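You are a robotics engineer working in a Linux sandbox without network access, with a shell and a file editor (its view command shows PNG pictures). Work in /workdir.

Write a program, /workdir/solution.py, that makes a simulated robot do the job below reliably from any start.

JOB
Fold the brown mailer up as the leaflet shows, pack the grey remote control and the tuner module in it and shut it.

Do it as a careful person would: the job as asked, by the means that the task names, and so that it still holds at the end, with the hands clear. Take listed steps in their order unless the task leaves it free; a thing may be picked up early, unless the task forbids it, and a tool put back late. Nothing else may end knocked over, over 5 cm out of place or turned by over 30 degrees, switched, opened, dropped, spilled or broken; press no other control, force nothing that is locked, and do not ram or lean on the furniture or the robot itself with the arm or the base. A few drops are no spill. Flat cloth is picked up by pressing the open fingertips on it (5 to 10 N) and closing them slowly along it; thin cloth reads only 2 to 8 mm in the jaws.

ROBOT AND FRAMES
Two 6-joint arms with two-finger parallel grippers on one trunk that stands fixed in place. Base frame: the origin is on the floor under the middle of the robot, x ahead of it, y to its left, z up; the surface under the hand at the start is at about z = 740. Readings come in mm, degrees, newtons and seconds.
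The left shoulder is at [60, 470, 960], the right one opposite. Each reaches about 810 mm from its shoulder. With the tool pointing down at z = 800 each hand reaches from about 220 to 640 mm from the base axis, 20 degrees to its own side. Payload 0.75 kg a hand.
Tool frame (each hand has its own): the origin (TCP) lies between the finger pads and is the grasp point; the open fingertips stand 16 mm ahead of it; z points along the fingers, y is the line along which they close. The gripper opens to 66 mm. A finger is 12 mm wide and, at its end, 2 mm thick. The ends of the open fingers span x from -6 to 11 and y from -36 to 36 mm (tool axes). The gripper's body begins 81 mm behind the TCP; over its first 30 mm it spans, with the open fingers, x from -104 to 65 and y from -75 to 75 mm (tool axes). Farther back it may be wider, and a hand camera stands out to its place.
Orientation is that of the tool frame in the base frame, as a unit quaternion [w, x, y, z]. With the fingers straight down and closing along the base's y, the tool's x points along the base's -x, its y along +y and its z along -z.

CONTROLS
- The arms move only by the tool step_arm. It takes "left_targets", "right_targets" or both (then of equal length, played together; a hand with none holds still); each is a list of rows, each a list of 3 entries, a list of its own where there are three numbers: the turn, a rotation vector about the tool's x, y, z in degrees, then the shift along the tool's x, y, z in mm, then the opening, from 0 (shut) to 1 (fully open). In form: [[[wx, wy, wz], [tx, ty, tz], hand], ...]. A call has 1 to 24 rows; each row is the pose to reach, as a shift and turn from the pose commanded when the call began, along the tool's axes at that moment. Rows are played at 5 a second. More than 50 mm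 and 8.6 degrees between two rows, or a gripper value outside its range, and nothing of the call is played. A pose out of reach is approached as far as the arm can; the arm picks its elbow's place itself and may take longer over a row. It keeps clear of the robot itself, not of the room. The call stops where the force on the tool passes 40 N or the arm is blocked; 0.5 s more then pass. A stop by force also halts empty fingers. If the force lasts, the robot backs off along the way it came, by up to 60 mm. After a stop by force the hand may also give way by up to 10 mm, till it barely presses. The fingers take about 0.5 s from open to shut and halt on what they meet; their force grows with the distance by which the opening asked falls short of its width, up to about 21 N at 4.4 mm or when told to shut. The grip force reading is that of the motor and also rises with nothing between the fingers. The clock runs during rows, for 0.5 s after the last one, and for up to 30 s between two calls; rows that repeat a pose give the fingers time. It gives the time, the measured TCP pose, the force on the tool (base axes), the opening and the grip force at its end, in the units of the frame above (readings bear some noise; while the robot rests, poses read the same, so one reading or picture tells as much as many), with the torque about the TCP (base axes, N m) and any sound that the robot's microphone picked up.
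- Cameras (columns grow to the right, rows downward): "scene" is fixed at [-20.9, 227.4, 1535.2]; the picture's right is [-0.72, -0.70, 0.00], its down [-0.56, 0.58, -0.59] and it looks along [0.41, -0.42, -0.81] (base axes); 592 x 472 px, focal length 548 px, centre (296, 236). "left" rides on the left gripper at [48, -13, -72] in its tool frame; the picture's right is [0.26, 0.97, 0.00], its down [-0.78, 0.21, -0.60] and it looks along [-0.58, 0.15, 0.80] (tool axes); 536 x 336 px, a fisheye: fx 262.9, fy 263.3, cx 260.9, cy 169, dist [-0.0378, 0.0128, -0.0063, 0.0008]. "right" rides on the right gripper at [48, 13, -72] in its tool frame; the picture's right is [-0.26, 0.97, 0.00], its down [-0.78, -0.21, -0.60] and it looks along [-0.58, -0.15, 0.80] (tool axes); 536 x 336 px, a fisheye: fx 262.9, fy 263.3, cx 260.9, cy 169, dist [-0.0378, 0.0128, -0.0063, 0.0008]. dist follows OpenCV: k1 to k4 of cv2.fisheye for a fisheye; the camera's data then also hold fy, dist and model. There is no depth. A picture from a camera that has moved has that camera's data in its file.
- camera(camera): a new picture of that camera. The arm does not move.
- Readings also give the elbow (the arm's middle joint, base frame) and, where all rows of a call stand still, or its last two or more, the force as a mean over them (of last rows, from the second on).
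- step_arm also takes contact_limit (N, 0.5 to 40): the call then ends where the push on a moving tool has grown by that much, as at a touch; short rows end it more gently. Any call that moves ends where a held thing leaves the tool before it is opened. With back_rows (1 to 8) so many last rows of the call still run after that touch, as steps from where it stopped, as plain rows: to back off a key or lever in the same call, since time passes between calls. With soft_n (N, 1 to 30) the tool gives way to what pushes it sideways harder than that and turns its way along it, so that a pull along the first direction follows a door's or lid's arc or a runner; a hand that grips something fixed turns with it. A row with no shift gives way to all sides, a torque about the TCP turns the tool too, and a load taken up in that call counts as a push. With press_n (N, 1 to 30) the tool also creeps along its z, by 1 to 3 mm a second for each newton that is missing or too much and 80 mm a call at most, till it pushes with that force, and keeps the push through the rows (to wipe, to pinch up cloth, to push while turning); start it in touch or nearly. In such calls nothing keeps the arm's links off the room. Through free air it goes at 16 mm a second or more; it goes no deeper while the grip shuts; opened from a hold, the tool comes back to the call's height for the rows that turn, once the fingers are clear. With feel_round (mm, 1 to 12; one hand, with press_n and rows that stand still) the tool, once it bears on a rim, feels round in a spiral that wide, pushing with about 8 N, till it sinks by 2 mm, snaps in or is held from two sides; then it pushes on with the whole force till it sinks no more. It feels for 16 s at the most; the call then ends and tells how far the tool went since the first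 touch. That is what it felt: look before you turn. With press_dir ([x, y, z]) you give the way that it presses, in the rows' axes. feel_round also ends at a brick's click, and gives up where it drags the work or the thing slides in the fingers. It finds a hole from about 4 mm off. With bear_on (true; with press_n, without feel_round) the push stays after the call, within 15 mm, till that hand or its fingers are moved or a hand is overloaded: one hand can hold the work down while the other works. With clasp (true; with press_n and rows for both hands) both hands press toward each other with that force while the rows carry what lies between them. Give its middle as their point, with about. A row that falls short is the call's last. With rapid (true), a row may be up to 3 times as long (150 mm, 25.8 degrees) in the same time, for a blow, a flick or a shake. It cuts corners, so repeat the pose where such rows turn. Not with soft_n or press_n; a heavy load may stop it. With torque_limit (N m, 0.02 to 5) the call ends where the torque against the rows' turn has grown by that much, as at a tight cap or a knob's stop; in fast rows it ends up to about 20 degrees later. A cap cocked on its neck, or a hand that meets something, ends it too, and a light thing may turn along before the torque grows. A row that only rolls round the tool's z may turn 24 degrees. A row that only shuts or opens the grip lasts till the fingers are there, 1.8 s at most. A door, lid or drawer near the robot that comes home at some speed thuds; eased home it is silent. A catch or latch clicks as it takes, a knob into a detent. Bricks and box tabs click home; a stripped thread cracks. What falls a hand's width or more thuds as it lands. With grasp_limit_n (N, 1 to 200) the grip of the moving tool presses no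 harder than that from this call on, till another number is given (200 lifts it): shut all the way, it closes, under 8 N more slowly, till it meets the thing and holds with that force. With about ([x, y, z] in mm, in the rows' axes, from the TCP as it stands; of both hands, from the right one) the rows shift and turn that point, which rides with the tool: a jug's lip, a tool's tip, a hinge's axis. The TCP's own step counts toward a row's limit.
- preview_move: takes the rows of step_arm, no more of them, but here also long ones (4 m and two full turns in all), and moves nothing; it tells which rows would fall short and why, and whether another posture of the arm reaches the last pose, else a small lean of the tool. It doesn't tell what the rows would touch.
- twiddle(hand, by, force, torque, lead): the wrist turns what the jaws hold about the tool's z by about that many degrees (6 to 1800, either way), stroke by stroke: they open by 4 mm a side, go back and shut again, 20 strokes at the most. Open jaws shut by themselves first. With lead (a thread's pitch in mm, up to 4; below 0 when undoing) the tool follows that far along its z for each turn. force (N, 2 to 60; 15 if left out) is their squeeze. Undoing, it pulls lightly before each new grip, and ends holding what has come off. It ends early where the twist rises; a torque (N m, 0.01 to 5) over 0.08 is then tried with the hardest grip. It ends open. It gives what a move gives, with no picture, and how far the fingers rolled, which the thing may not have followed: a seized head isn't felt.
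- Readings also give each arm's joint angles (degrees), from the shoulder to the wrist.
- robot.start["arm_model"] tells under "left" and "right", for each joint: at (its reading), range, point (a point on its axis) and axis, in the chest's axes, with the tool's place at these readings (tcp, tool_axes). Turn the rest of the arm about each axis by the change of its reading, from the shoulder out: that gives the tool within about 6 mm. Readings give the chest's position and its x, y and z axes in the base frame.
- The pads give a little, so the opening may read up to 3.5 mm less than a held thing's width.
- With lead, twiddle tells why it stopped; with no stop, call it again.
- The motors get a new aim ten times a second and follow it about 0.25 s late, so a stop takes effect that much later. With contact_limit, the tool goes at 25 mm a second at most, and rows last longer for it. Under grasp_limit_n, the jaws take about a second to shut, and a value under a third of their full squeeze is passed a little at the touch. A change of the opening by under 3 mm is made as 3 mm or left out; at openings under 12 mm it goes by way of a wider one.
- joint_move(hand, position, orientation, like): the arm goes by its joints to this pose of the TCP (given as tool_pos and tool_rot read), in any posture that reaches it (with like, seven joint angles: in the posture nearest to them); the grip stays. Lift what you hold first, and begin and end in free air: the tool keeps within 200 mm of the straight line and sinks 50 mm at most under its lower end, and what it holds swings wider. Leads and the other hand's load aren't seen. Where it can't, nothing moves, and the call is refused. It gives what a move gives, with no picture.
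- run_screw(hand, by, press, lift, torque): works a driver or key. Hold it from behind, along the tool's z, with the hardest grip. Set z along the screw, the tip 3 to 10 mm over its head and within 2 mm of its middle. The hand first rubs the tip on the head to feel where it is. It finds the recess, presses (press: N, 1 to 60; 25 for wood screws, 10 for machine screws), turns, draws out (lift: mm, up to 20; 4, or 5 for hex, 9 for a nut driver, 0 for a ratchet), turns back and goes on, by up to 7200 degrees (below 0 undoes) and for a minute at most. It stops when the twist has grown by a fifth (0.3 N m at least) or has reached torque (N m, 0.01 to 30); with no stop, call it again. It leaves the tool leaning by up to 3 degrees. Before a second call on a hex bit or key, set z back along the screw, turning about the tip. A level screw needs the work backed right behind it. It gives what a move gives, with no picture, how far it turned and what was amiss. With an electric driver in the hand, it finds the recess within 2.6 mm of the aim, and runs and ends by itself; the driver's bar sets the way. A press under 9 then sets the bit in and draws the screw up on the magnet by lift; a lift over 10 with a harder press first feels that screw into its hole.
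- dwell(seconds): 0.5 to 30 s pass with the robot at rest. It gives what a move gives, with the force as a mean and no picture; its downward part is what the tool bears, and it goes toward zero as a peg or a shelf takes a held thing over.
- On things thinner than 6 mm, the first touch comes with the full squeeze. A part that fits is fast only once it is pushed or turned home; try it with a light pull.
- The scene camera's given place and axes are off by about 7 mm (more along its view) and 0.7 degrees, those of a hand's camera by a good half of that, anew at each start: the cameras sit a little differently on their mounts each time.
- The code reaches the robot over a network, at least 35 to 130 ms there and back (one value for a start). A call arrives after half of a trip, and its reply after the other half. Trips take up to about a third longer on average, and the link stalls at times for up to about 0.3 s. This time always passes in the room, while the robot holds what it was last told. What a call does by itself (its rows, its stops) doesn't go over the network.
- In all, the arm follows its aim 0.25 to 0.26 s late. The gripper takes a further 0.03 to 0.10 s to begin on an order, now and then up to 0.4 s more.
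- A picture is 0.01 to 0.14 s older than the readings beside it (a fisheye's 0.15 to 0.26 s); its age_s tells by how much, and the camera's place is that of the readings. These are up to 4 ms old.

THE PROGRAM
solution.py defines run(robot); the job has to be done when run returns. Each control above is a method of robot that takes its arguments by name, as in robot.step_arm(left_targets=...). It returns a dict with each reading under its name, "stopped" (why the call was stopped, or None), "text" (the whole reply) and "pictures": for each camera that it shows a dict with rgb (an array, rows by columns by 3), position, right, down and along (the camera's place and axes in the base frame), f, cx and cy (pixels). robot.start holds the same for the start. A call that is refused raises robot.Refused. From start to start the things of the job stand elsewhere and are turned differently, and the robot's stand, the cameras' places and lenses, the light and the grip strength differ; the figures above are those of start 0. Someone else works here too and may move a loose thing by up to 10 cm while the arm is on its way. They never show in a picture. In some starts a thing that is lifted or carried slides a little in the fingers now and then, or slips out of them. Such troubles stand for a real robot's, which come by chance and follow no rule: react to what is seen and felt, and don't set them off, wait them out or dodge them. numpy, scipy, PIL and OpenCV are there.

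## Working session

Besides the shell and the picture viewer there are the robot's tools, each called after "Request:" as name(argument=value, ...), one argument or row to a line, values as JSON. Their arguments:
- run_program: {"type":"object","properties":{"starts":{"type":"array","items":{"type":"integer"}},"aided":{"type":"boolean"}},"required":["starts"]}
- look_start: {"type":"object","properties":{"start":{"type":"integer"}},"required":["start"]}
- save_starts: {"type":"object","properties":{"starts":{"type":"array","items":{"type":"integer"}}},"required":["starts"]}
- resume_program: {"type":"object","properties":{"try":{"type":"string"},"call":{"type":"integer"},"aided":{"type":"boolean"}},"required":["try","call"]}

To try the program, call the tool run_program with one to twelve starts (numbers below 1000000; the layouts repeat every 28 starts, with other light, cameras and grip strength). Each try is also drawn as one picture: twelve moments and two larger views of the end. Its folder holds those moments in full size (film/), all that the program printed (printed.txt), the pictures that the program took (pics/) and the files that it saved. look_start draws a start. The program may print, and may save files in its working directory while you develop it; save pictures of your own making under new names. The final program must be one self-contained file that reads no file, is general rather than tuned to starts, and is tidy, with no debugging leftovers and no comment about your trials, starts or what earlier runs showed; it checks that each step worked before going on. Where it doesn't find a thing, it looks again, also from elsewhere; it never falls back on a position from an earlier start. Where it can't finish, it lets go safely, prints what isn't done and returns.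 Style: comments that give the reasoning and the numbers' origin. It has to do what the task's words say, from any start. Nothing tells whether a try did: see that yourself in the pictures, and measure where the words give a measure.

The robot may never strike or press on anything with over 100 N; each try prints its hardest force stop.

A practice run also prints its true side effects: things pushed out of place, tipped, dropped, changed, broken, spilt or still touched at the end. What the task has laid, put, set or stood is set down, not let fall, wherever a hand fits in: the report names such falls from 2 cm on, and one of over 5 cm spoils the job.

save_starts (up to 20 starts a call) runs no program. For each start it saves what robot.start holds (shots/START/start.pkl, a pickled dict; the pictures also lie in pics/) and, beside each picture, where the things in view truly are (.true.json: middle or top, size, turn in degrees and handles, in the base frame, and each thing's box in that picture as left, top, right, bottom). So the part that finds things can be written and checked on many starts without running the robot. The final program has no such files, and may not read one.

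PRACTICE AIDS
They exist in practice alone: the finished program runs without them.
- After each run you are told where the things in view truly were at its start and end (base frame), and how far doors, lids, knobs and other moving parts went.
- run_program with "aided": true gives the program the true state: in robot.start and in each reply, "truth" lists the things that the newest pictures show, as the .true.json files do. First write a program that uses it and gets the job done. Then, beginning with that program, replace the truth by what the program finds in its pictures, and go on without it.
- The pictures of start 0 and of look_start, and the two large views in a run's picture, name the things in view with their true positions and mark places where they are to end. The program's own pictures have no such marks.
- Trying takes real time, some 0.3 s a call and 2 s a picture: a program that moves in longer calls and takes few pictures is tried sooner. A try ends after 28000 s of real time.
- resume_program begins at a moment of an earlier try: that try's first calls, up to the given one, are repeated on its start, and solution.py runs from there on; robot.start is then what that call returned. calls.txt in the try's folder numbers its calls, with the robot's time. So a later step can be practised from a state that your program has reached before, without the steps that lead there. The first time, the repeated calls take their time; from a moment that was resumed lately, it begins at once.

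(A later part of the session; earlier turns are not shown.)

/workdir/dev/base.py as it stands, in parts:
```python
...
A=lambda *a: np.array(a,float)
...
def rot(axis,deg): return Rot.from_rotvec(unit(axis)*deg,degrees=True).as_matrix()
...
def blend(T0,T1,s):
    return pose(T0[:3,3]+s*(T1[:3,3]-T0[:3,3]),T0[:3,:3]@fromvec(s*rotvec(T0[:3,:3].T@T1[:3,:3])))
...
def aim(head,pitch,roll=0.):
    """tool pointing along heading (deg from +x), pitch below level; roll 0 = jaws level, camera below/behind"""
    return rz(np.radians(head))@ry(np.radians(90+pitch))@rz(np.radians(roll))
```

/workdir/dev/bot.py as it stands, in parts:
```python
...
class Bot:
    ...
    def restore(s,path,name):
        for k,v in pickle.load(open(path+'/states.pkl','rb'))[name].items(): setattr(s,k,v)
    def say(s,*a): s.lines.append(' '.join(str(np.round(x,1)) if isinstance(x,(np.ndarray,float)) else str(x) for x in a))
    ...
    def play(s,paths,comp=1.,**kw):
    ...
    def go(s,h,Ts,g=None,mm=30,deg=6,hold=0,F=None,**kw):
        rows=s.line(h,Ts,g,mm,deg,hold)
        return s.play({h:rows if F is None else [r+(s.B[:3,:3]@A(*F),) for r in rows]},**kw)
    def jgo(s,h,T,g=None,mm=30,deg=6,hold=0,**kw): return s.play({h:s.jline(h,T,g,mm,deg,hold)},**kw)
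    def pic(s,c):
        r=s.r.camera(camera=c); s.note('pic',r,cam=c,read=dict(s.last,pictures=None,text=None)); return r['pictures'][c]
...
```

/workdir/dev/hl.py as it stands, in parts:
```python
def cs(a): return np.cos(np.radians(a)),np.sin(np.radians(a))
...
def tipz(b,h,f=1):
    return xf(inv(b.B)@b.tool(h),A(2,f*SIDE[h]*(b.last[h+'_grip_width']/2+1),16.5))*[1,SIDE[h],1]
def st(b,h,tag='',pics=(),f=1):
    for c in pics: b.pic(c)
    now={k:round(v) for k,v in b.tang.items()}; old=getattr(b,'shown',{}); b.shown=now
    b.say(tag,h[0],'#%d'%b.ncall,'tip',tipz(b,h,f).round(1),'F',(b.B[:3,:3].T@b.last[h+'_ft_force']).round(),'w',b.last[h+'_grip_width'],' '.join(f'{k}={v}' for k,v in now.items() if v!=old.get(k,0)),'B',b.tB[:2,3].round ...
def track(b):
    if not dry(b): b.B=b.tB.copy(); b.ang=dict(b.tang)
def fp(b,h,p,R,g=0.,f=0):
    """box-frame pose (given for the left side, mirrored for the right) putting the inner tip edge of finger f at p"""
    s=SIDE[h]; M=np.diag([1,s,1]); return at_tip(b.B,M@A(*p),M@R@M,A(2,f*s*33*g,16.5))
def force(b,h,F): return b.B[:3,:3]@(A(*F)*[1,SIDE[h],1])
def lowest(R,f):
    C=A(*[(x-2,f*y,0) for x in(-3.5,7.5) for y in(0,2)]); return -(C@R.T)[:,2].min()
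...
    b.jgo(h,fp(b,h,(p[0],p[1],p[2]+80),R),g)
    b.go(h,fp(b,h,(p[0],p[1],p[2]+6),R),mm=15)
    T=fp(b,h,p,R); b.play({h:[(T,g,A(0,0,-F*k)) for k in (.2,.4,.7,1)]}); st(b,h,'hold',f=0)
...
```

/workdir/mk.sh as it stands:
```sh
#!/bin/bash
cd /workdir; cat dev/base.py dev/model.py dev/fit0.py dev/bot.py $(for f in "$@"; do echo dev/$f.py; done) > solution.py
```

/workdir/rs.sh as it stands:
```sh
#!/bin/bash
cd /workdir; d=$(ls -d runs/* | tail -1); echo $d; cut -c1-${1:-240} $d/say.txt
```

Request:
resume_program(
  try="008_start10",
  call=42,
  aided=true,
)

```text
start 10: the program crashed; ended at 105 s after 8 calls; force stops 1, the hardest at 40 N; side effects: mailer front is still touched; picture: runs/019_start10/film.png
truly, at the start (base frame, mm): brown mailer middle [372.0, -4.0, 741.0], turned -90.0 degrees; grey remote control middle [371.0, -353.0, 749.0], turned 87.0 degrees; brown mailer inside top [376.0, -3.0, 743.0], turned -90.0 degrees; tuner module middle [395.0, 300.0, 748.0], turned 51.0 degrees; brown mailer right front ear middle [287.0, -119.0, 741.0], turned to -0.0 degrees (shut 90.0, open 0.0); brown mailer right outer wall middle [372.0, -128.0, 741.0], turned to -0.0 degrees (shut 90.0, open 0.0); brown mailer right wall top middle [373.0, -161.0, 741.0], turned to 0.0 degrees (shut 90.0, open 0.0); brown mailer right inner wall middle [373.0, -195.0, 741.0], turned to 0.0 degrees (shut 90.0, open 0.0); brown mailer left front ear middle [285.0, 111.0, 741.0], turned to -0.0 degrees (shut 90.0, open 0.0); brown mailer front wall middle [285.0, -4.0, 741.0], turned to 0.0 degrees (shut 90.0, open 0.0); brown mailer left outer wall middle [371.0, 120.0, 741.0], turned to -0.0 degrees (shut 90.0, open 0.0); brown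 mailer right back ear middle [458.0, -118.0, 741.0], turned to 0.0 degrees (shut 90.0, open 0.0); brown mailer left wall top middle [370.0, 154.0, 741.0], turned to 0.0 degrees (shut 90.0, open 0.0); brown mailer left inner wall middle [370.0, 188.0, 741.0], turned to 0.0 degrees (shut 90.0, open 0.0); brown mailer back wall middle [459.0, -3.0, 741.0], turned to -0.0 degrees (shut 90.0, open 0.0); brown mailer left back ear middle [456.0, 112.0, 741.0], turned to 0.0 degrees (shut 90.0, open 0.0)
truly, at the end (base frame, mm): brown mailer middle [378.0, -1.0, 742.0], turned -90.0 degrees; grey remote control middle [371.0, -353.0, 749.0], turned 87.0 degrees; brown mailer inside top [382.0, -1.0, 743.0], turned -90.0 degrees; tuner module middle [395.0, 300.0, 748.0], turned 51.0 degrees; brown mailer front wall middle [291.0, -1.0, 742.0], turned to 0.2 degrees (shut 90.0, open 0.0); brown mailer back wall middle [465.0, 0.0, 742.0], turned to 0.3 degrees (shut 90.0, open 0.0); brown mailer right front ear middle [293.0, -116.0, 742.0], turned to 0.0 degrees (shut 90.0, open 0.0); brown mailer right back ear middle [464.0, -115.0, 742.0], turned to 0.7 degrees (shut 90.0, open 0.0); brown mailer right outer wall middle [379.0, -125.0, 742.0], turned to 0.4 degrees (shut 90.0, open 0.0); brown mailer left back ear middle [463.0, 115.0, 742.0], turned to 0.2 degrees (shut 90.0, open 0.0); brown mailer left outer wall middle [377.0, 123.0, 742.0], turned to 0.5 degrees (shut 90.0, open 0.0); brown mailer left front ear middle [291.0, 114.0, 742.0], turned to 0.5 degrees (shut 90.0, open 0.0); brown mailer lid middle [550.0, 0.0, 742.0], turned to 0.1 degrees (shut 90.0, open 0.0); brown mailer right wall top middle [379.0, -158.0, 742.0], turned to -0.0 degrees (shut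 90.0, open 0.0); brown mailer left wall top middle [377.0, 157.0, 742.0], turned to -0.1 degrees (shut 90.0, open 0.0); brown mailer right lid wing middle [552.0, -104.0, 742.0], turned to 0.3 degrees (shut 90.0, open 0.0)
truly, parts that move: brown mailer right front ear turns from 90 (shut) to 0 (open) degrees: -0 at the start, -0 to -0 on the way, 0 at the end; brown mailer right outer wall turns from 90 (shut) to 0 (open) degrees: -0 at the start, -0 to 0.4 on the way, 0.4 at the end; brown mailer right wall top turns from 90 (shut) to 0 (open) degrees: 0 at the start, 0 to 0 on the way, -0 at the end; brown mailer right inner wall turns from 90 (shut) to 0 (open) degrees: 0 at the start, 0 to 0 on the way, 0 at the end; brown mailer left front ear turns from 90 (shut) to 0 (open) degrees: -0 at the start, -0 to 0.5 on the way, 0.5 at the end; brown mailer front wall turns from 90 (shut) to 0 (open) degrees: 0 at the start, 0 to 0.2 on the way, 0.2 at the end; brown mailer left outer wall turns from 90 (shut) to 0 (open) degrees: -0 at the start, -0 to 0.5 on the way, 0.5 at the end; brown mailer right back ear turns from 90 (shut) to 0 (open) degrees: 0 at the start, 0 to 0.7 on the way, 0.7 at the end
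Traceback (most recent call last):
  File "solution.py", line 318, in run
    try: main(b)
         ~~~~^^^
  File "solution.py", line 399, in main
    front_wall(b); b.mark('front'); back_ear(b); b.mark('ear'); back_wall(b); b.mark('back')
    ~~~~~~~~~~^^^
  File "solution.py", line 369, in front_wall
    P=scoop(b,h,(-117.5,25),(1,0),61,aim(0,82,90),f=-1,F=12)
  File "solution.py", line 357, in scoop
    b.play({h:[(P(-L*cs(a)[0]+2,L*cs(a)[1]),0.,ff(a)) for a in aa]}); st(b,h,f" {aa[-1]} {b.last[h+'_grasp_force']}",f=f)
    ~~~~~~^^^^^^^^^^^^^^^^^^^^^^^^^^^^^^^^^^^^^^^^^^^^^^^^^^^^^^^^^^
  File "solution.py", line 227, in play
    r=s.r.step_arm(**args,**kw); s.last=r
Refused: row 1 steps farther than a row can; nothing moved
```

```bash
cd /workdir; ./rs.sh
```

```text
runs/019_start10
hold l #45 tip [ 39.2 -14.9   5.2] F [ 0. -2. 23.] w 0.0  B [372.  -4.] 0
scoop r #48 tip [-125.4   24.6    0.3] F [-4. -5.  8.] w 66.1  B [372.  -4.] 0
STOP stopped in row 3 (left hand): the force on the tool passed its limit at 40 N (the readings are from after the stop); the commanded pose is now the measured one
 shut r #49 tip [-112.9   21.8    1. ] F [-3.  1.  0.] w 41.7 bearR=1 B [378.  -2.] 1
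```

```bash
cd /workdir; cat > dev/e7.py <<'EOF'
def fine(b,h,tag,R,f=-1,F=4,D=0,steps=range(6,25,2),edge=(-117.5,30),d=(1,0),L=61):
    track(b)
    d=A(*d,0); e=A(*edge,lowest(R,f)); P=lambda a,z,g=1.: fp(b,h,e+d*(a+L)+A(0,0,z),R,g,f); ff=force(b,h,d*F*.7); dn=A(0,0,-D)
    b.jgo(h,P(-L-5,30),1.); b.go(h,P(-L-5,5),mm=15); b.go(h,[P(-L-5,-.5),P(-L-1,-.5)],mm=2,F=(0,0,-D))
    b.play({h:[(P(-L+2,-.5),0.,ff*k+dn) for k in(.5,1)]},grasp_limit_n=F); st(b,h,tag,f=f); out=[]; a0=0
    for a1 in steps:
        b.play({h:[(P(-L*cs(a)[0]+2,L*cs(a)[1]),0.,ff+dn*max(0,1-a/3)) for a in np.linspace(a0,a1,min(a1-a0,4)+1)[1:]]}); a0=a1
        out.append(f"{b.tang.get('front',0):.1f}/{tipz(b,h,f)[2]:.1f}/{b.last[h+'_grasp_force']}")
        if not dry(b) and tipz(b,h,f)@d-(e@d)>L*(1-cs(a1)[0])+14: break
    b.say('   ',*out)
    T=P(-L-12,L*cs(a1)[1]+5); b.play({h:[(b.want[h],1.),(blend(b.want[h],T,.5),1.),(T,1.)]},grasp_limit_n=200); b.pic(h); b.say('   rest',b.tang.get('front'))
def main(b):
    b.restore('/workdir/runs/008_start10','cal')
    hold_down(b,'left',(40,-10,4),aim(-90,60,180),F=15); h='right'
    fine(b,h,'A',aim(0,82,90))
    fine(b,h,'B',aim(0,82,90))
    fine(b,h,'fast',aim(0,82,90),steps=(11,13,15,17))
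    fine(b,h,'C',aim(0,80,90),D=12)
    fine(b,h,'D',rot((1,0,0),-15)@aim(0,80,90),D=12)
EOF
./mk.sh hl e7; python3 dry.py 10 8 cal
```

```text
88 ['fine:370', 'main:384'] 2 rroot/deck:6@1 
89 ['fine:370', 'main:384'] 5 rroot/deck:6@0 
104 ['fine:370', 'main:385'] 2 rroot/deck:7@1 
105 ['fine:370', 'main:385'] 5 rroot/deck:7@2 
117 ['fine:377', 'main:385'] 3 rroot/deck:7@2 
dry ok 72 calls
```

Request:
resume_program(
  try="008_start10",
  call=42,
  aided=true,
)

```text
start 10: the program ran to its end; ended at 177 s after 77 calls; force stops 1, the hardest at 40 N; side effects: none; picture: runs/020_start10/film.png
truly, at the start (base frame, mm): brown mailer middle [372.0, -4.0, 741.0], turned -90.0 degrees; grey remote control middle [371.0, -353.0, 749.0], turned 87.0 degrees; brown mailer inside top [376.0, -3.0, 743.0], turned -90.0 degrees; tuner module middle [395.0, 300.0, 748.0], turned 51.0 degrees; brown mailer right front ear middle [287.0, -119.0, 741.0], turned to -0.0 degrees (shut 90.0, open 0.0); brown mailer right outer wall middle [372.0, -128.0, 741.0], turned to -0.0 degrees (shut 90.0, open 0.0); brown mailer right wall top middle [373.0, -161.0, 741.0], turned to 0.0 degrees (shut 90.0, open 0.0); brown mailer right inner wall middle [373.0, -195.0, 741.0], turned to 0.0 degrees (shut 90.0, open 0.0); brown mailer left front ear middle [285.0, 111.0, 741.0], turned to -0.0 degrees (shut 90.0, open 0.0); brown mailer front wall middle [285.0, -4.0, 741.0], turned to 0.0 degrees (shut 90.0, open 0.0); brown mailer left outer wall middle [371.0, 120.0, 741.0], turned to -0.0 degrees (shut 90.0, open 0.0); brown mailer right back ear middle [458.0, -118.0, 741.0], turned to 0.0 degrees (shut 90.0, open 0.0); brown mailer left wall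 top middle [370.0, 154.0, 741.0], turned to 0.0 degrees (shut 90.0, open 0.0); brown mailer left inner wall middle [370.0, 188.0, 741.0], turned to 0.0 degrees (shut 90.0, open 0.0); brown mailer back wall middle [459.0, -3.0, 741.0], turned to -0.0 degrees (shut 90.0, open 0.0); brown mailer left back ear middle [456.0, 112.0, 741.0], turned to 0.0 degrees (shut 90.0, open 0.0)
truly, at the end (base frame, mm): brown mailer middle [378.0, 0.0, 742.0], turned -90.0 degrees; grey remote control middle [371.0, -353.0, 749.0], turned 87.0 degrees; brown mailer inside top [382.0, 0.0, 743.0], turned -90.0 degrees; tuner module middle [395.0, 300.0, 748.0], turned 51.0 degrees; brown mailer back wall middle [465.0, 1.0, 742.0], turned to -0.1 degrees (shut 90.0, open 0.0); brown mailer front wall middle [291.0, 0.0, 742.0], turned to 0.6 degrees (shut 90.0, open 0.0); brown mailer right front ear middle [292.0, -115.0, 742.0], turned to 0.1 degrees (shut 90.0, open 0.0); brown mailer right back ear middle [464.0, -114.0, 742.0], turned to 0.3 degrees (shut 90.0, open 0.0); brown mailer right outer wall middle [378.0, -124.0, 742.0], turned to 0.0 degrees (shut 90.0, open 0.0); brown mailer left back ear middle [463.0, 115.0, 742.0], turned to 0.2 degrees (shut 90.0, open 0.0); brown mailer left outer wall middle [377.0, 124.0, 742.0], turned to 0.0 degrees (shut 90.0, open 0.0); brown mailer lid middle [550.0, 1.0, 742.0], turned to 0.1 degrees (shut 90.0, open 0.0); brown mailer right wall top middle [378.0, -158.0, 742.0], turned to -0.0 degrees (shut 90.0, open 0.0); brown mailer left front ear middle [292.0, 115.0, 742.0], turned to -0.0 degrees (shut 90.0, open 0.0); brown mailer left wall top middle [377.0, 158.0, 742.0], turned to -0.0 degrees (shut 90.0, open 0.0);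 brown mailer right lid wing middle [551.0, -104.0, 742.0], turned to 0.0 degrees (shut 90.0, open 0.0)
truly, parts that move: brown mailer right front ear turns from 90 (shut) to 0 (open) degrees: -0 at the start, -0 to 0.1 on the way, 0.1 at the end; brown mailer right outer wall turns from 90 (shut) to 0 (open) degrees: -0 at the start, -0 to 0.2 on the way, 0 at the end; brown mailer right wall top turns from 90 (shut) to 0 (open) degrees: 0 at the start, 0 to 0 on the way, -0 at the end; brown mailer right inner wall turns from 90 (shut) to 0 (open) degrees: 0 at the start, 0 to 0 on the way, 0 at the end; brown mailer left front ear turns from 90 (shut) to 0 (open) degrees: -0 at the start, -0 to -0 on the way, -0 at the end; brown mailer front wall turns from 90 (shut) to 0 (open) degrees: 0 at the start, 0 to 5.8 on the way, 0.6 at the end; brown mailer left outer wall turns from 90 (shut) to 0 (open) degrees: -0 at the start, -0 to 0.2 on the way, 0 at the end; brown mailer right back ear turns from 90 (shut) to 0 (open) degrees: 0 at the start, 0 to 0.3 on the way, 0.3 at the end
```

```bash
cd /workdir; ./rs.sh
```

```text
runs/020_start10
hold l #45 tip [ 39.5 -10.3   5.2] F [-3.  3. 20.] w 0.0  B [372.  -4.] 0
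A r #49 tip [-120.2   29.4    0.3] F [-12.  -8.   6.] w 61.9  B [372.  -4.] 0
STOP stopped in row 2 (left hand): the force on the tool passed its limit at 40 N (the readings are from after the stop); the commanded pose is now the measured one
    0.1/1.1/0.0 0.7/3.4/3.4 1.1/4.8/4.0 2.5/7.8/3.8 3.5/10.0/4.4 4.1/11.6/4.4 4.7/13.7/4.1 5.5/16.3/3.8 5.8/17.7/3.4 5.8/19.6/4.0
   rest 0.3
B r #65 tip [-119.8   29.4    0.5] F [-11.  -6.   5.] w 61.3  B [377.  -2.] 1
    0.3/0.9/4.0 0.3/2.4/4.3 0.5/4.4/3.6 1.3/6.5/3.9 1.7/7.5/4.1 2.7/10.0/4.4 2.8/11.0/4.0 3.8/13.4/3.9 4.0/14.8/4.3 4.6/17.2/3.2
   rest 0.6
fast r #81 tip [-119.7   29.9    0.4] F [-13. -10.   8.] w 60.2  B [377.  -3.] 1
    0.5/3.9/5.1 0.7/6.4/4.0 1.6/8.4/4.0 2.2/9.8/4.3
   rest 1.1
C r #91 tip [-126.1   31.3    0.3] F [-13. -11.  23.] w 60.2 front=1 B [377.  -4.] 1
    1.0/1.1/4.0 1.0/2.4/4.1 1.0/3.2/4.6 1.7/5.7/4.6 2.4/7.4/3.9 3.1/9.4/4.7 3.6/11.0/4.3 4.2/13.1/4.6 5.2/15.8/4.2 5.2/17.0/4.7
   rest 0.5
D r #107 tip [-126.    32.7    1.8] F [-13.  -9.  28.] w 61.9 front=0 B [377.  -4.] 1
    0.4/3.0/3.7 0.4/4.8/4.1 0.4/6.2/3.9 0.9/7.9/3.7 1.8/9.6/3.9 2.6/11.7/3.4 2.9/12.8/3.4 3.8/15.2/3.9 4.0/16.5/4.2 4.6/18.4/3.9
   rest 0.6
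```

```bash
cd /workdir; ls; ls dev; cat dev/base.py dev/model.py
```

```text
an1.py
an2.py
an3.py
cam0.py
clear.py
dev
dry.py
dv.py
mk.sh
pics
rs.sh
runs
shots
solution.py
start0
tools.py
v
base.py
bot.py
e1.py
e2.py
e3.py
e4.py
e5.py
e6.py
e7.py
fit0.py
hl.py
model.py
import numpy as np, cv2, pickle, time
from scipy.spatial.transform import Rotation as Rot
from scipy.optimize import least_squares
A=lambda *a: np.array(a,float)
def unit(v):
    v=np.asarray(v,float); return v/np.linalg.norm(v)
def rot(axis,deg): return Rot.from_rotvec(unit(axis)*deg,degrees=True).as_matrix()
def rotvec(R): return Rot.from_matrix(R).as_rotvec(degrees=True)
def fromvec(w): return Rot.from_rotvec(w,degrees=True).as_matrix()
def pose(p=(0,0,0),R=None):
    T=np.eye(4); T[:3,3]=p
    if R is not None: T[:3,:3]=R
    return T
inv=np.linalg.inv
def xf(T,P): return np.asarray(P,float)@T[:3,:3].T+T[:3,3]
def turn_about(p,axis,deg):
    R=rot(axis,deg); return pose(np.asarray(p,float)-R@np.asarray(p,float),R)
def frame(z,y):
    z=unit(z); y=np.asarray(y,float); y=unit(y-z*(y@z)); return np.c_[np.cross(y,z),y,z]
def q2R(q): return Rot.from_quat([q[1],q[2],q[3],q[0]]).as_matrix()
def blend(T0,T1,s):
    return pose(T0[:3,3]+s*(T1[:3,3]-T0[:3,3]),T0[:3,:3]@fromvec(s*rotvec(T0[:3,:3].T@T1[:3,:3])))
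SIDE={'left':1,'right':-1}
def rx(a): c,s=np.cos(a),np.sin(a); return np.array([[1,0,0],[0,c,-s],[0,s,c]])
def ry(a): c,s=np.cos(a),np.sin(a); return np.array([[c,0,s],[0,1,0],[-s,0,c]])
def rz(a): c,s=np.cos(a),np.sin(a); return np.array([[c,-s,0],[s,c,0],[0,0,1]])
UP,UPF,FORE,HAND=299.9,59.4,300.0,199.8
def fk(h,q,full=False):
    """q: six joint angles in degrees"""
    s=SIDE[h]; a=np.radians(q); p0=A(60,470*s,960)
    R1=rz(-s*a[0]); R2=R1@ry(a[1]); p1=p0+R2@A(UPF,0,UP); R3=R2@ry(a[2]); p2=p1+R3@A(0,0,FORE)
    R4=R3@rz(-s*a[3]); R5=R4@ry(a[4]); R6=R5@rz(-s*a[5]); p3=p2+R6@A(0,0,HAND)
    T=pose(p3,R6)
    if full: return T,[p0,p0,p1,p2,p2,p2],[-s*R1[:,2],R2[:,1],R3[:,1],-s*R4[:,2],R5[:,1],-s*R6[:,2]],[R1,R2,R3,R4,R5,R6]
    return T
def joints(r,h): return np.array(r[h+'_joint angles'])[[0,1,3,4,5,6]]
def read_pose(r,h): return pose(r[h+'_tool_pos'],q2R(r[h+'_tool_rot']))
QLO=A(-175,-104,2,-175,6,-175); QHI=A(175,70,178,175,126,175)
def ik(h,T,near=None):
    s=SIDE[h]; w=T[:3,3]-HAND*T[:3,2]-A(60,470*s,960)
    a0=-s*np.arctan2(w[1],w[0]); r=np.hypot(w[0],w[1]); d=np.linalg.norm(w); L=np.hypot(UP,UPF); o=np.arctan2(UPF,UP)
    c=(d*d-L*L-FORE*FORE)/(2*L*FORE)
    if abs(c)>1: return None
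    e=np.arccos(c); a1=np.arctan2(r,w[2])-np.arctan2(FORE*np.sin(e),L+FORE*c)-o; a2=e+o
    M=(rz(-s*a0)@ry(a1+a2)).T@T[:3,:3]
    b=np.arccos(np.clip(M[2,2],-1,1)); f=np.arctan2(M[1,2],M[0,2]); g=np.arctan2(M[2,1],-M[2,0])
    out=[]
    for ff,bb,gg in((f,b,g),(f+np.pi,-b,g+np.pi)):
        q=np.degrees([a0,a1,a2,-s*ff,bb,-s*gg]); q=(q+180)%360-180; out.append(q)
    return out[0]
def margin(q): return -99 if q is None else float(min((q-QLO).min(),(QHI-q).min()))
def aim(head,pitch,roll=0.):
    """tool pointing along heading (deg from +x), pitch below level; roll 0 = jaws level, camera below/behind"""
    return rz(np.radians(head))@ry(np.radians(90+pitch))@rz(np.radians(roll))
TABLE=740.; CARD=2.8
def _mirror(P): return [(x,-y) for x,y in P]
def _back(P): return [(-x,y) for x,y in P]
def _sym(P): return P+_mirror(P)[::-1]
_EAR=[(60.5,90),(60.5,140),(63,143),(99.5,143),(113.3,118.5),(115.3,90)]
PANELS={'floor':(None,None,None,_sym([(-56.4,93.3),(56.4,93.3)])),
 'front':('floor',(-56.4,0),(0,1),_sym([(-107.5,0.1),(-108.8,5),(-112.5,8.7),(-117.5,10),(-117.5,90),(-56.4,90)])),
 'back':('floor',(56.4,0),(0,-1),_sym([(56.4,90),(117.6,90)])),
 'lid':('back',(117.6,0),(0,-1),_sym([(117.6,82.4),(227.2,82.4)])),
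 'tuck':('lid',(227.2,0),(0,-1),_sym([(227.2,78.5),(260,78.5),(268.4,76.8),(275.6,72),(280.3,65),(282,56.5)]))}
for _n,_s in(('L',1),('R',-1)):
    _m=(lambda P:P) if _s>0 else _mirror
    PANELS['fear'+_n]=('front',(0,90*_s),(_s,0),_m(_back(_EAR)))
    PANELS['bear'+_n]=('back',(0,90*_s),(_s,0),_m(_EAR))
    PANELS['outer'+_n]=('floor',(0,93.3*_s),(_s,0),_m([(-58,93.3),(-58,154.4),(58,154.4),(58,93.3)]))
    PANELS['top'+_n]=('outer'+_n,(0,154.4*_s),(_s,0),_m([(-54,154.4),(-54,161.2),(54,161.2),(54,154.4)]))
    PANELS['inner'+_n]=('top'+_n,(0,161.2*_s),(_s,0),_m([(-54,161.2),(-51,221),(-40,221),(-38,224),(-21,224),(-19,221),(19,221),(21,224),(38,224),(40,221),(51,221),(54,161.2)]))
    PANELS['wing'+_n]=('lid',(0,82.4*_s),(_s,0),_m([(120.7,82.4),(122.3,92),(127.5,103.5),(136.5,114),(149.5,125),(166,135),(202.5,135),(220.5,82.4)]))
HINGES=[n for n in PANELS if n!='floor']
def panel_poses(B,ang):
    """B: pose of the box frame (origin on the table under the floor's middle)"""
    T={'floor':B@pose((0,0,CARD/2))}
    for n in HINGES:
        par,p,a,_=PANELS[n]; T[n]=T[par]@turn_about((*p,0),(*a,0),ang.get(n,0.))
    return T
def box_pose(x,y,yaw): return pose((x,y,TABLE),rz(np.radians(yaw)))
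def cam_pose(pic):
    U,_,V=np.linalg.svd(np.c_[pic['right'],pic['down'],pic['along']]); return pose(pic['position'],U@V)
def lens(pic,q):
    if 'dist' in pic:
        r=np.hypot(q[...,0],q[...,1])+1e-9; th=np.arctan2(r,q[...,2]); k=pic['dist']; t2=th*th
        td=th*(1+t2*(k[0]+t2*(k[1]+t2*(k[2]+t2*k[3]))))
        return np.stack([pic['f']*td*q[...,0]/r+pic['cx'],pic['fy']*td*q[...,1]/r+pic['cy']],-1)
    z=np.maximum(q[...,2],1.)
    return np.stack([pic['f']*q[...,0]/z+pic['cx'],pic['f']*q[...,1]/z+pic['cy']],-1)
def project(pic,C,P): return lens(pic,(np.asarray(P,float)-C[:3,3])@C[:3,:3])
def rays(pic,uv):
    uv=np.asarray(uv,float); x=(uv[...,0]-pic['cx'])/pic['f']; y=(uv[...,1]-pic['cy'])/pic.get('fy',pic['f'])
    if 'dist' not in pic:
        d=np.stack([x,y,np.ones_like(x)],-1); return d/np.linalg.norm(d,axis=-1,keepdims=True)
    td=np.hypot(x,y)+1e-9; th=td.copy(); k=pic['dist']
    for _ in range(6): t2=th*th; th=td/(1+t2*(k[0]+t2*(k[1]+t2*(k[2]+t2*k[3]))))
    return np.stack([np.sin(th)*x/td,np.sin(th)*y/td,np.cos(th)],-1)
def dense(P,step=3.):
    P=np.array(P,float); out=[]
    for a,b in zip(P,np.roll(P,-1,0)):
        n=int(np.linalg.norm(b-a)/step)+1; out+=[a+(b-a)*k/n for k in range(n)]
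    return np.array(out)
def overlay(pic,C,B,ang,scale=1,col=(0,255,255),im=None):
    if im is None: im=cv2.resize(pic['rgb'][...,::-1],None,fx=scale,fy=scale,interpolation=cv2.INTER_CUBIC)
    T=panel_poses(B,ang)
    for n in PANELS:
        P=dense(PANELS[n][3]); P=xf(T[n],np.c_[P,np.full(len(P),CARD/2)]); q=(P-C[:3,3])@C[:3,:3]
        uv=(lens(pic,q)+.5)*scale-.5; ok=q[:,2]>5
        for i in range(len(P)):
            if ok[i] and ok[i-1] and abs(uv[i]).max()<5000: cv2.line(im,tuple((uv[i-1]*16).astype(int)),tuple((uv[i]*16).astype(int)),col,1,cv2.LINE_AA,4)
    return im
TNAME={'front':'front wall','back':'back wall','lid':'lid','tuck':'tuck flap'}
for _n,_w in(('L','left'),('R','right')):
    for _k,_v in dict(fear='front ear',bear='back ear',outer='outer wall',top='wall top',inner='inner wall',wing='lid wing').items(): TNAME[_k+_n]=_w+' '+_v
def true_box(truth,ang=None):
    T={t['name']:t for t in (truth['things'] if isinstance(truth,dict) else truth)}; ang=dict(ang or {})
    for n in HINGES:
        t=T.get('brown mailer '+TNAME[n])
        if t: ang[n]=t['now']
    m=T.get('brown mailer')
    return (box_pose(m['centre'][0],m['centre'][1],m['yaw']+90) if m else None),ang
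```

```bash
cd /workdir; cat dev/bot.py dev/hl.py
```

```text
MOUNT={h:pose((48,-12.8*s,-71.7),Rot.from_matrix(A([.256*s,-.775,-.577],[.967,.206*s,.153*s],[0,-.597,.802])).as_matrix()) for h,s in SIDE.items()}
FRICTION=A(.22,.6,.35,.15,.25,.15)
STIFF=A(.75,4.7,4.,.19,.7,.19)
def give(h,q,F):
    T,P,Ax,_=fk(h,q,True); tip=xf(T,(0,0,16))
    return np.array([np.cross(a,tip-p)@F/1000 for a,p in zip(Ax,P)])/STIFF
def grav(h,q):
    T,P,Ax,R=fk(h,q,True); pts=[((P[1]+P[2])/2,.8,1),(P[2]+(P[3]-P[2])*.45,.75,2),(P[3]+T[:3,2]*90,.9,4)]
    return np.array([0]+[sum(m*((c[0]-P[j][0])*Ax[j][1]-(c[1]-P[j][1])*Ax[j][0]) for c,m,k in pts if k>=j)*9.81e-3 for j in range(1,5)]+[0])
PRIOR=A(.7,.7,.7,3,3,3, 8,8,8,.6,.6,.6, 3,3,6,.4,.4,.4, .01,.1,.15,.6,.4,.01)
def true_tool(h,x,q,T,g=None):
    g=grav(h,q) if g is None else g
    S=A(60,470*SIDE[h],960); R=fromvec(x[9:12])
    return pose(S-R@S+x[6:9],R)@fk(h,q+x[:6]+g*x[18:24])@inv(fk(h,q))@T
def mount(h,x): return MOUNT[h]@pose(x[12:15],fromvec(x[15:18]))
def err6(E): return np.r_[E[:3,3],rotvec(E[:3,:3])]
class Bot:
    def __init__(s,robot):
        s.r=robot; s.last=robot.start; s.log=[]; s.ncall=0
        s.cmd={h:read_pose(s.last,h) for h in SIDE}
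        s.grip={h:1.0 for h in SIDE}; s.x={h:np.zeros(24) for h in SIDE}
        s.want={h:s.cmd[h] for h in SIDE}; s.qw={h:s.q(h) for h in SIDE}; s.lead={h:np.zeros(6) for h in SIDE}
        s.views=[]; s.B=None; s.ang={}; s.tang={}; s.tB=None; s.lines=[]; s.states={}
    KEEP=('cmd','grip','x','want','qw','lead','views','B','ang','tang','tB','ncall','last')
    def mark(s,name):
        import copy
        s.states[name]=copy.deepcopy({k:getattr(s,k) for k in s.KEEP}); s.say('MARK',name,'call',s.ncall)
    def restore(s,path,name):
        for k,v in pickle.load(open(path+'/states.pkl','rb'))[name].items(): setattr(s,k,v)
    def say(s,*a): s.lines.append(' '.join(str(np.round(x,1)) if isinstance(x,(np.ndarray,float)) else str(x) for x in a))
    def save(s):
        pickle.dump(s.log,open('log.pkl','wb')); pickle.dump(s.states,open('states.pkl','wb')); open('say.txt','w').write('\n'.join(s.lines)+'\n')
    def q(s,h): return joints(s.last,h)
    def tool(s,h): return true_tool(h,s.x[h],s.q(h),read_pose(s.last,h))
    def to_read(s,h,T,near):
        R=T
        for _ in range(4):
            q=ik(h,R,near)
            if q is None: return None
            R=R@inv(true_tool(h,s.x[h],q,R))@T
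        return ik(h,R,near)
    def note(s,kind,r,**k):
        s.ncall+=1
        if r.get('truth'):
            B,s.tang=true_box(r['truth'],s.tang); s.tB=s.tB if B is None else B
        s.log.append(dict(kind=kind,r={a:b for a,b in r.items() if a!='text'},want=dict(s.want),tool={h:s.tool(h) for h in SIDE},grip=dict(s.grip),x=dict(s.x),B=s.B,tB=s.tB,tang=dict(s.tang),ncall=s.ncall,**k))
    def play(s,paths,comp=1.,**kw):
        n=max(len(p) for p in paths.values()); plan={}
        for h,p in paths.items():
            q=s.qw[h]; lead=s.lead[h]; plan[h]=[]
            for T,g,*F in p+[p[-1]]*(n-len(p)):
                q1=s.to_read(h,T,q)
                if margin(q1)<1 or abs(q1-q).max()>40: raise RuntimeError(f'{h} cannot reach {T[:3,3].round()} {q1} from {q}')
                lead=np.clip(lead+4*(q1-q),-FRICTION,FRICTION); q=q1
                plan[h].append((fk(h,q+comp*lead+(give(h,q,F[0]) if F else 0)),g,T,q,lead))
        if type(s.r).__name__=='Fake': s.r.check(s,plan)
        for i in range(0,n,24):
            args={}
            for h,p in plan.items():
                I=inv(s.cmd[h]); args[h+'_targets']=[[rotvec((I@e[0])[:3,:3]).tolist(),(I@e[0])[:3,3].tolist(),float(e[1])] for e in p[i:i+24]]
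            r=s.r.step_arm(**args,**kw); s.last=r
            for h,p in plan.items():
                s.cmd[h],s.grip[h],s.want[h],s.qw[h],s.lead[h]=p[min(i+23,n-1)]
                if r['stopped'] or 'press_n' in kw: s.sync(h)
            s.note('move',r)
            if r['stopped']: s.say('STOP',r['stopped']); break
            extra=[l for l in r['text'].split('\n') if not l.startswith(('t:','left','right','chest','truth','stops so far'))]
            if extra: s.say('TEXT',extra)
        return r
    def sync(s,h): s.cmd[h]=read_pose(s.last,h); s.want[h]=s.tool(h); s.qw[h]=ik(h,s.cmd[h],s.q(h)); s.lead[h]=np.zeros(6)
    def line(s,h,Ts,g=None,mm=30,deg=6,hold=0):
        rows=[];T0=s.want[h];g=s.grip[h] if g is None else g
        for T in (Ts if isinstance(Ts,list) else [Ts]):
            n=int(max(np.linalg.norm(T[:3,3]-T0[:3,3])/mm,np.linalg.norm(rotvec(T0[:3,:3].T@T[:3,:3]))/deg))+1
            rows+=[(blend(T0,T,k/n),g) for k in range(1,n+1)]; T0=T
        return rows+[rows[-1]]*hold
    def jline(s,h,T,g=None,mm=30,deg=6,hold=0):
        """straight in joint space"""
        g=s.grip[h] if g is None else g; q0=s.qw[h]; q1=s.to_read(h,T,q0)
        if margin(q1)<1: raise RuntimeError(f'{h} cannot reach {T[:3,3].round()} {q1}')
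        Ts=[true_tool(h,s.x[h],q,fk(h,q)) for q in np.linspace(q0,q1,max(2,int(abs(q1-q0).max()/2)+2))]
        cost=np.cumsum([0]+[max(np.linalg.norm(b[:3,3]-a[:3,3])/mm,np.linalg.norm(rotvec(a[:3,:3].T@b[:3,:3]))/deg,1e-6) for a,b in zip(Ts,Ts[1:])])
        n=int(cost[-1])+1; u=np.interp(np.arange(1,n+1)/n*cost[-1],cost,np.linspace(0,1,len(Ts)))
        rows=[(true_tool(h,s.x[h],q,fk(h,q)),g) for q in q0+(q1-q0)*u[:,None]]
        return rows+[rows[-1]]*hold
    def go(s,h,Ts,g=None,mm=30,deg=6,hold=0,F=None,**kw):
        rows=s.line(h,Ts,g,mm,deg,hold)
        return s.play({h:rows if F is None else [r+(s.B[:3,:3]@A(*F),) for r in rows]},**kw)
    def jgo(s,h,T,g=None,mm=30,deg=6,hold=0,**kw): return s.play({h:s.jline(h,T,g,mm,deg,hold)},**kw)
    def pic(s,c):
        r=s.r.camera(camera=c); s.note('pic',r,cam=c,read=dict(s.last,pictures=None,text=None)); return r['pictures'][c]
    def cam(s,h,pic):
        T=cam_pose(pic)@inv(MOUNT[h]); return true_tool(h,s.x[h],s.q(h),T)@mount(h,s.x[h])
    def show(s,h,tag=''):
        d=s.tool(h); c=s.want[h]; R=s.B[:3,:3].T
        s.say(tag,h[0],'#',s.ncall,'tip',xf(inv(s.B)@d,(2,0,16)),'err',R@(d[:3,3]-c[:3,3]),'F',R@s.last[h+'_ft_force'],'w',s.last[h+'_grip_width'],s.last[h+'_grasp_force'])
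    def angles(s,tag=''):
        s.say(tag,'#',s.ncall,{k:round(v) for k,v in s.tang.items() if abs(v)>.5},None if s.tB is None else np.r_[s.tB[:2,3],np.degrees(np.arctan2(s.tB[1,0],s.tB[0,0]))])
    def add_view(s,h,pic):
        C,n,m,info=fit_view(pic,s.B,s.cam(h,pic),sum(v[0]==h for v in s.views)<3)
        s.say('view',h,n,m,err6(inv(s.cam(h,pic))@C))
        s.rms=0
        if n>60 and m<.35:
            cov=inv(info)+np.diag(A(.4,.4,.4,.12,.12,.12)**2); q=s.q(h)
            s.views.append((h,q,cam_pose(pic)@inv(MOUNT[h]),inv(s.B)@C,np.linalg.cholesky(inv(cov)).T,grav(h,q)))
            s.solve()
    def solve(s):
        B0=s.B
        def unpack(z): return B0@pose((z[0],z[1],0),rz(np.radians(z[2]))),{'left':z[3:27],'right':z[27:]}
        def res(z):
            B,x=unpack(z)
            return np.concatenate([W@err6(inv(B@C)@true_tool(h,x[h],q,T,g)@mount(h,x[h])) for h,q,T,C,W,g in s.views]+[x['left']/PRIOR,x['right']/PRIOR,z[:3]/A(30,30,5)])
        r=least_squares(res,np.r_[0,0,0,s.x['left'],s.x['right']],loss='soft_l1',f_scale=2,x_scale=np.r_[5,5,1,PRIOR,PRIOR],max_nfev=8)
        s.B,s.x=unpack(r.x); s.rms=np.sqrt(np.mean(r.fun[:-51]**2))
        for h in SIDE: s.want[h]=true_tool(h,s.x[h],s.qw[h],fk(h,s.qw[h]))
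def fit_view(pic,B,C0,coarse):
    mask=finger_mask(pic['rgb'])
    if coarse:
        f=cv2.GaussianBlur(pic['rgb'].astype(np.float32),(0,0),1); R=f[...,0]
        card=((R-f[...,1]>.06*R)&(f[...,1]-f[...,2]>.08*R)&(R>70)).astype(np.float32); M=cv2.GaussianBlur(np.where(mask,0,2*card-1).astype(np.float32),(0,0),3)
        Pi=xf(B,np.c_[OUT-8*OUTN,np.full(len(OUT),CARD)])[::3]; Po=xf(B,np.c_[OUT+8*OUTN,np.full(len(OUT),CARD)])[::3]; P=np.r_[Pi,Po]; sg=np.r_[np.ones(len(Pi)),-np.ones(len(Po))]
        best=[]
        for a in np.arange(-10,10.1,1.5):
          for b in np.arange(-10,10.1,1.5):
            for c in np.arange(-6,6.1,3):
                C=C0@pose(R=fromvec((a,b,c))); uv=project(pic,C,P); best.append((map_coordinates(M,uv.T[::-1],order=1)@sg,a,b,c))
        C0=C0@pose(R=fromvec(max(best)[1:]))
    x=np.zeros(6); mk=lambda x:C0@pose(x[:3],fromvec(x[3:]))
    for rad in (16,12,8,5,3,3):
        P,uv,n=flat_matches(pic,mk(x),B,rad,mask)
        if len(P)<20: return C0,0,9,None
        f=lambda x:np.r_[((project(pic,mk(x),P)-uv)*n).sum(1),x[:3]/20*rad/3,x[3:]/6*rad/3]
        r=least_squares(f,x,loss='cauchy',f_scale=rad/5); x=r.x
    e=r.fun[:-6]
    return mk(x),len(e),float(np.median(abs(e))),r.jac.T@r.jac/1.0**2
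TIP=A(2,0,16)
def at_tip(B,p,R,tip=TIP): return B@pose(np.asarray(p,float)-R@tip,R)
PARK={h:pose((330,330*SIDE[h],1000),aim(-20*SIDE[h],90)) for h in SIDE}
def calibrate(b):
    b.play({h:b.jline(h,PARK[h],1.) for h in SIDE})
    for h,s in SIDE.items():
        for x,y,z,hd,pt,rl in [(0,90,200,-20,90,0),(20,60,130,-40,75,70),(0,150,100,-90,55,0),(60,120,100,-110,60,-70),(60,80,110,-70,85,-80),(-60,100,100,-20,60,30),(0,20,100,-60,60,-90),(0,20,100,-60,60,90),(0,100,160,-60,80,0)]:
            T=pose(b.B[:3,3]+A(x,y*s,z),aim(hd*s,pt,rl*s))
            if margin(b.to_read(h,T,b.qw[h]))<3: b.say('skip',x,y,z); continue
            b.jgo(h,T,hold=2); b.add_view(h,b.pic(h))
        b.jgo(h,PARK[h])
        b.say(h,b.x[h],'rms',b.rms)
    b.say('B',b.B[:3,3],np.degrees(np.arctan2(b.B[1,0],b.B[0,0])))
def run(robot):
    b=Bot(robot)
    np.set_printoptions(suppress=True,linewidth=250)
    try: main(b)
    finally: b.save()
def cs(a): return np.cos(np.radians(a)),np.sin(np.radians(a))
OTHER={'left':'right','right':'left'}; LR={'left':'L','right':'R'}
def dry(b): return type(b.r).__name__=='Fake'
def snap(b):
    if dry(b): b.r.snap(b)
def tipz(b,h,f=1):
    return xf(inv(b.B)@b.tool(h),A(2,f*SIDE[h]*(b.last[h+'_grip_width']/2+1),16.5))*[1,SIDE[h],1]
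def st(b,h,tag='',pics=(),f=1):
    for c in pics: b.pic(c)
    now={k:round(v) for k,v in b.tang.items()}; old=getattr(b,'shown',{}); b.shown=now
    b.say(tag,h[0],'#%d'%b.ncall,'tip',tipz(b,h,f).round(1),'F',(b.B[:3,:3].T@b.last[h+'_ft_force']).round(),'w',b.last[h+'_grip_width'],' '.join(f'{k}={v}' for k,v in now.items() if v!=old.get(k,0)),'B',b.tB[:2,3].round(),round(np.degrees(np.arctan2(b.tB[1,0],b.tB[0,0]))))
def track(b):
    if not dry(b): b.B=b.tB.copy(); b.ang=dict(b.tang)
def fp(b,h,p,R,g=0.,f=0):
    """box-frame pose (given for the left side, mirrored for the right) putting the inner tip edge of finger f at p"""
    s=SIDE[h]; M=np.diag([1,s,1]); return at_tip(b.B,M@A(*p),M@R@M,A(2,f*s*33*g,16.5))
def force(b,h,F): return b.B[:3,:3]@(A(*F)*[1,SIDE[h],1])
def lowest(R,f):
    C=A(*[(x-2,f*y,0) for x in(-3.5,7.5) for y in(0,2)]); return -(C@R.T)[:,2].min()
def up(b,h,dz,g=None):
    T=b.want[h].copy(); T[2,3]+=dz; b.go(h,T,g)
def park(b,h): up(b,h,80); b.jgo(h,PARK[h])
def hold_down(b,h,p,R=aim(-90,60,0),F=18,g=0.):
    b.jgo(h,fp(b,h,(p[0],p[1],p[2]+80),R),g)
    b.go(h,fp(b,h,(p[0],p[1],p[2]+6),R),mm=15)
    T=fp(b,h,p,R); b.play({h:[(T,g,A(0,0,-F*k)) for k in (.2,.4,.7,1)]}); st(b,h,'hold',f=0)
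def let_go(b,h):
    b.play({h:[(b.want[h],b.grip[h],A(0,0,-18*k)) for k in (.6,.3,0)]}); up(b,h,80)
def scoop(b,h,edge,d,L,R,f=1,F=4,top=55,hold=18,back=.5):
    """friction lift of a flap of length L; returns P(a,z): finger pose a inward of the hinge"""
    d=A(*d,0); e=A(*edge,lowest(R,f)); n=np.cross(d,(0,0,1))
    P=lambda a,z,g=1.,lean=0,tilt=0: fp(b,h,e+d*(a+L)+A(0,0,z),rot(d,lean)@rot(n,tilt)@R,g,f)
    ff=lambda a: force(b,h,(d*cs(a)[0]-A(0,0,cs(a)[1]))*F*.7)
    b.jgo(h,P(-L-6,80),1.); b.go(h,P(-L-6,6),mm=15); b.go(h,[P(-L-6,-.5),P(-L-1,-.5)],mm=2); st(b,h,'scoop',f=f)
    o=OTHER[h]; brace=lambda k:(b.want[o],b.grip[o],A(0,0,-hold)-ff(0)*k*back)
    b.play({h:[(P(-L+2,-.5),0.,ff(0)*k) for k in(.3,.6,1)],o:[brace(k) for k in(.3,.6,1)]},grasp_limit_n=F); st(b,h,' shut',f=f)
    for aa in (range(1,13),range(13,22),range(22,37,2),range(39,top+1,3)):
        b.play({h:[(P(-L*cs(a)[0]+2,L*cs(a)[1]),0.,ff(a)) for a in aa]}); st(b,h,f" {aa[-1]} {b.last[h+'_grasp_force']}",f=f)
    c,s=cs(top); b.play({h:[(P(-L*c-a,L*s+z),1.,ff(top)*k) for a,z,k in((0,2,.5),(5,6,0))],o:[brace(.5),brace(0)]},grasp_limit_n=200)
    b.go(h,P(-L-6,L*s+6),mm=15); st(b,h,' off',[h],f=f)
    return P
def fold(b,h,P,L,r,a1,g=.8,lean=0,tilt=0):
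    b.go(h,[P(-L-6,8,g,0,tilt),P(-L+5,9,g,0,tilt)],g,mm=10); st(b,h,' under')
    def Q(a):
        c,s=cs(a); q=np.interp(a,[10,45],[L-5,r]); return P(-q*c-1.4*s,q*s-1.4*c,g,lean*np.clip((a-40)/70,0,1),tilt*np.clip((140-a)/60,0,1))
    b.go(h,[Q(a) for a in range(20,91,10)],mm=10); st(b,h,' up')
    b.go(h,[Q(a) for a in range(100,a1+1,10)],mm=10,hold=2); st(b,h,' folded',[h])
```

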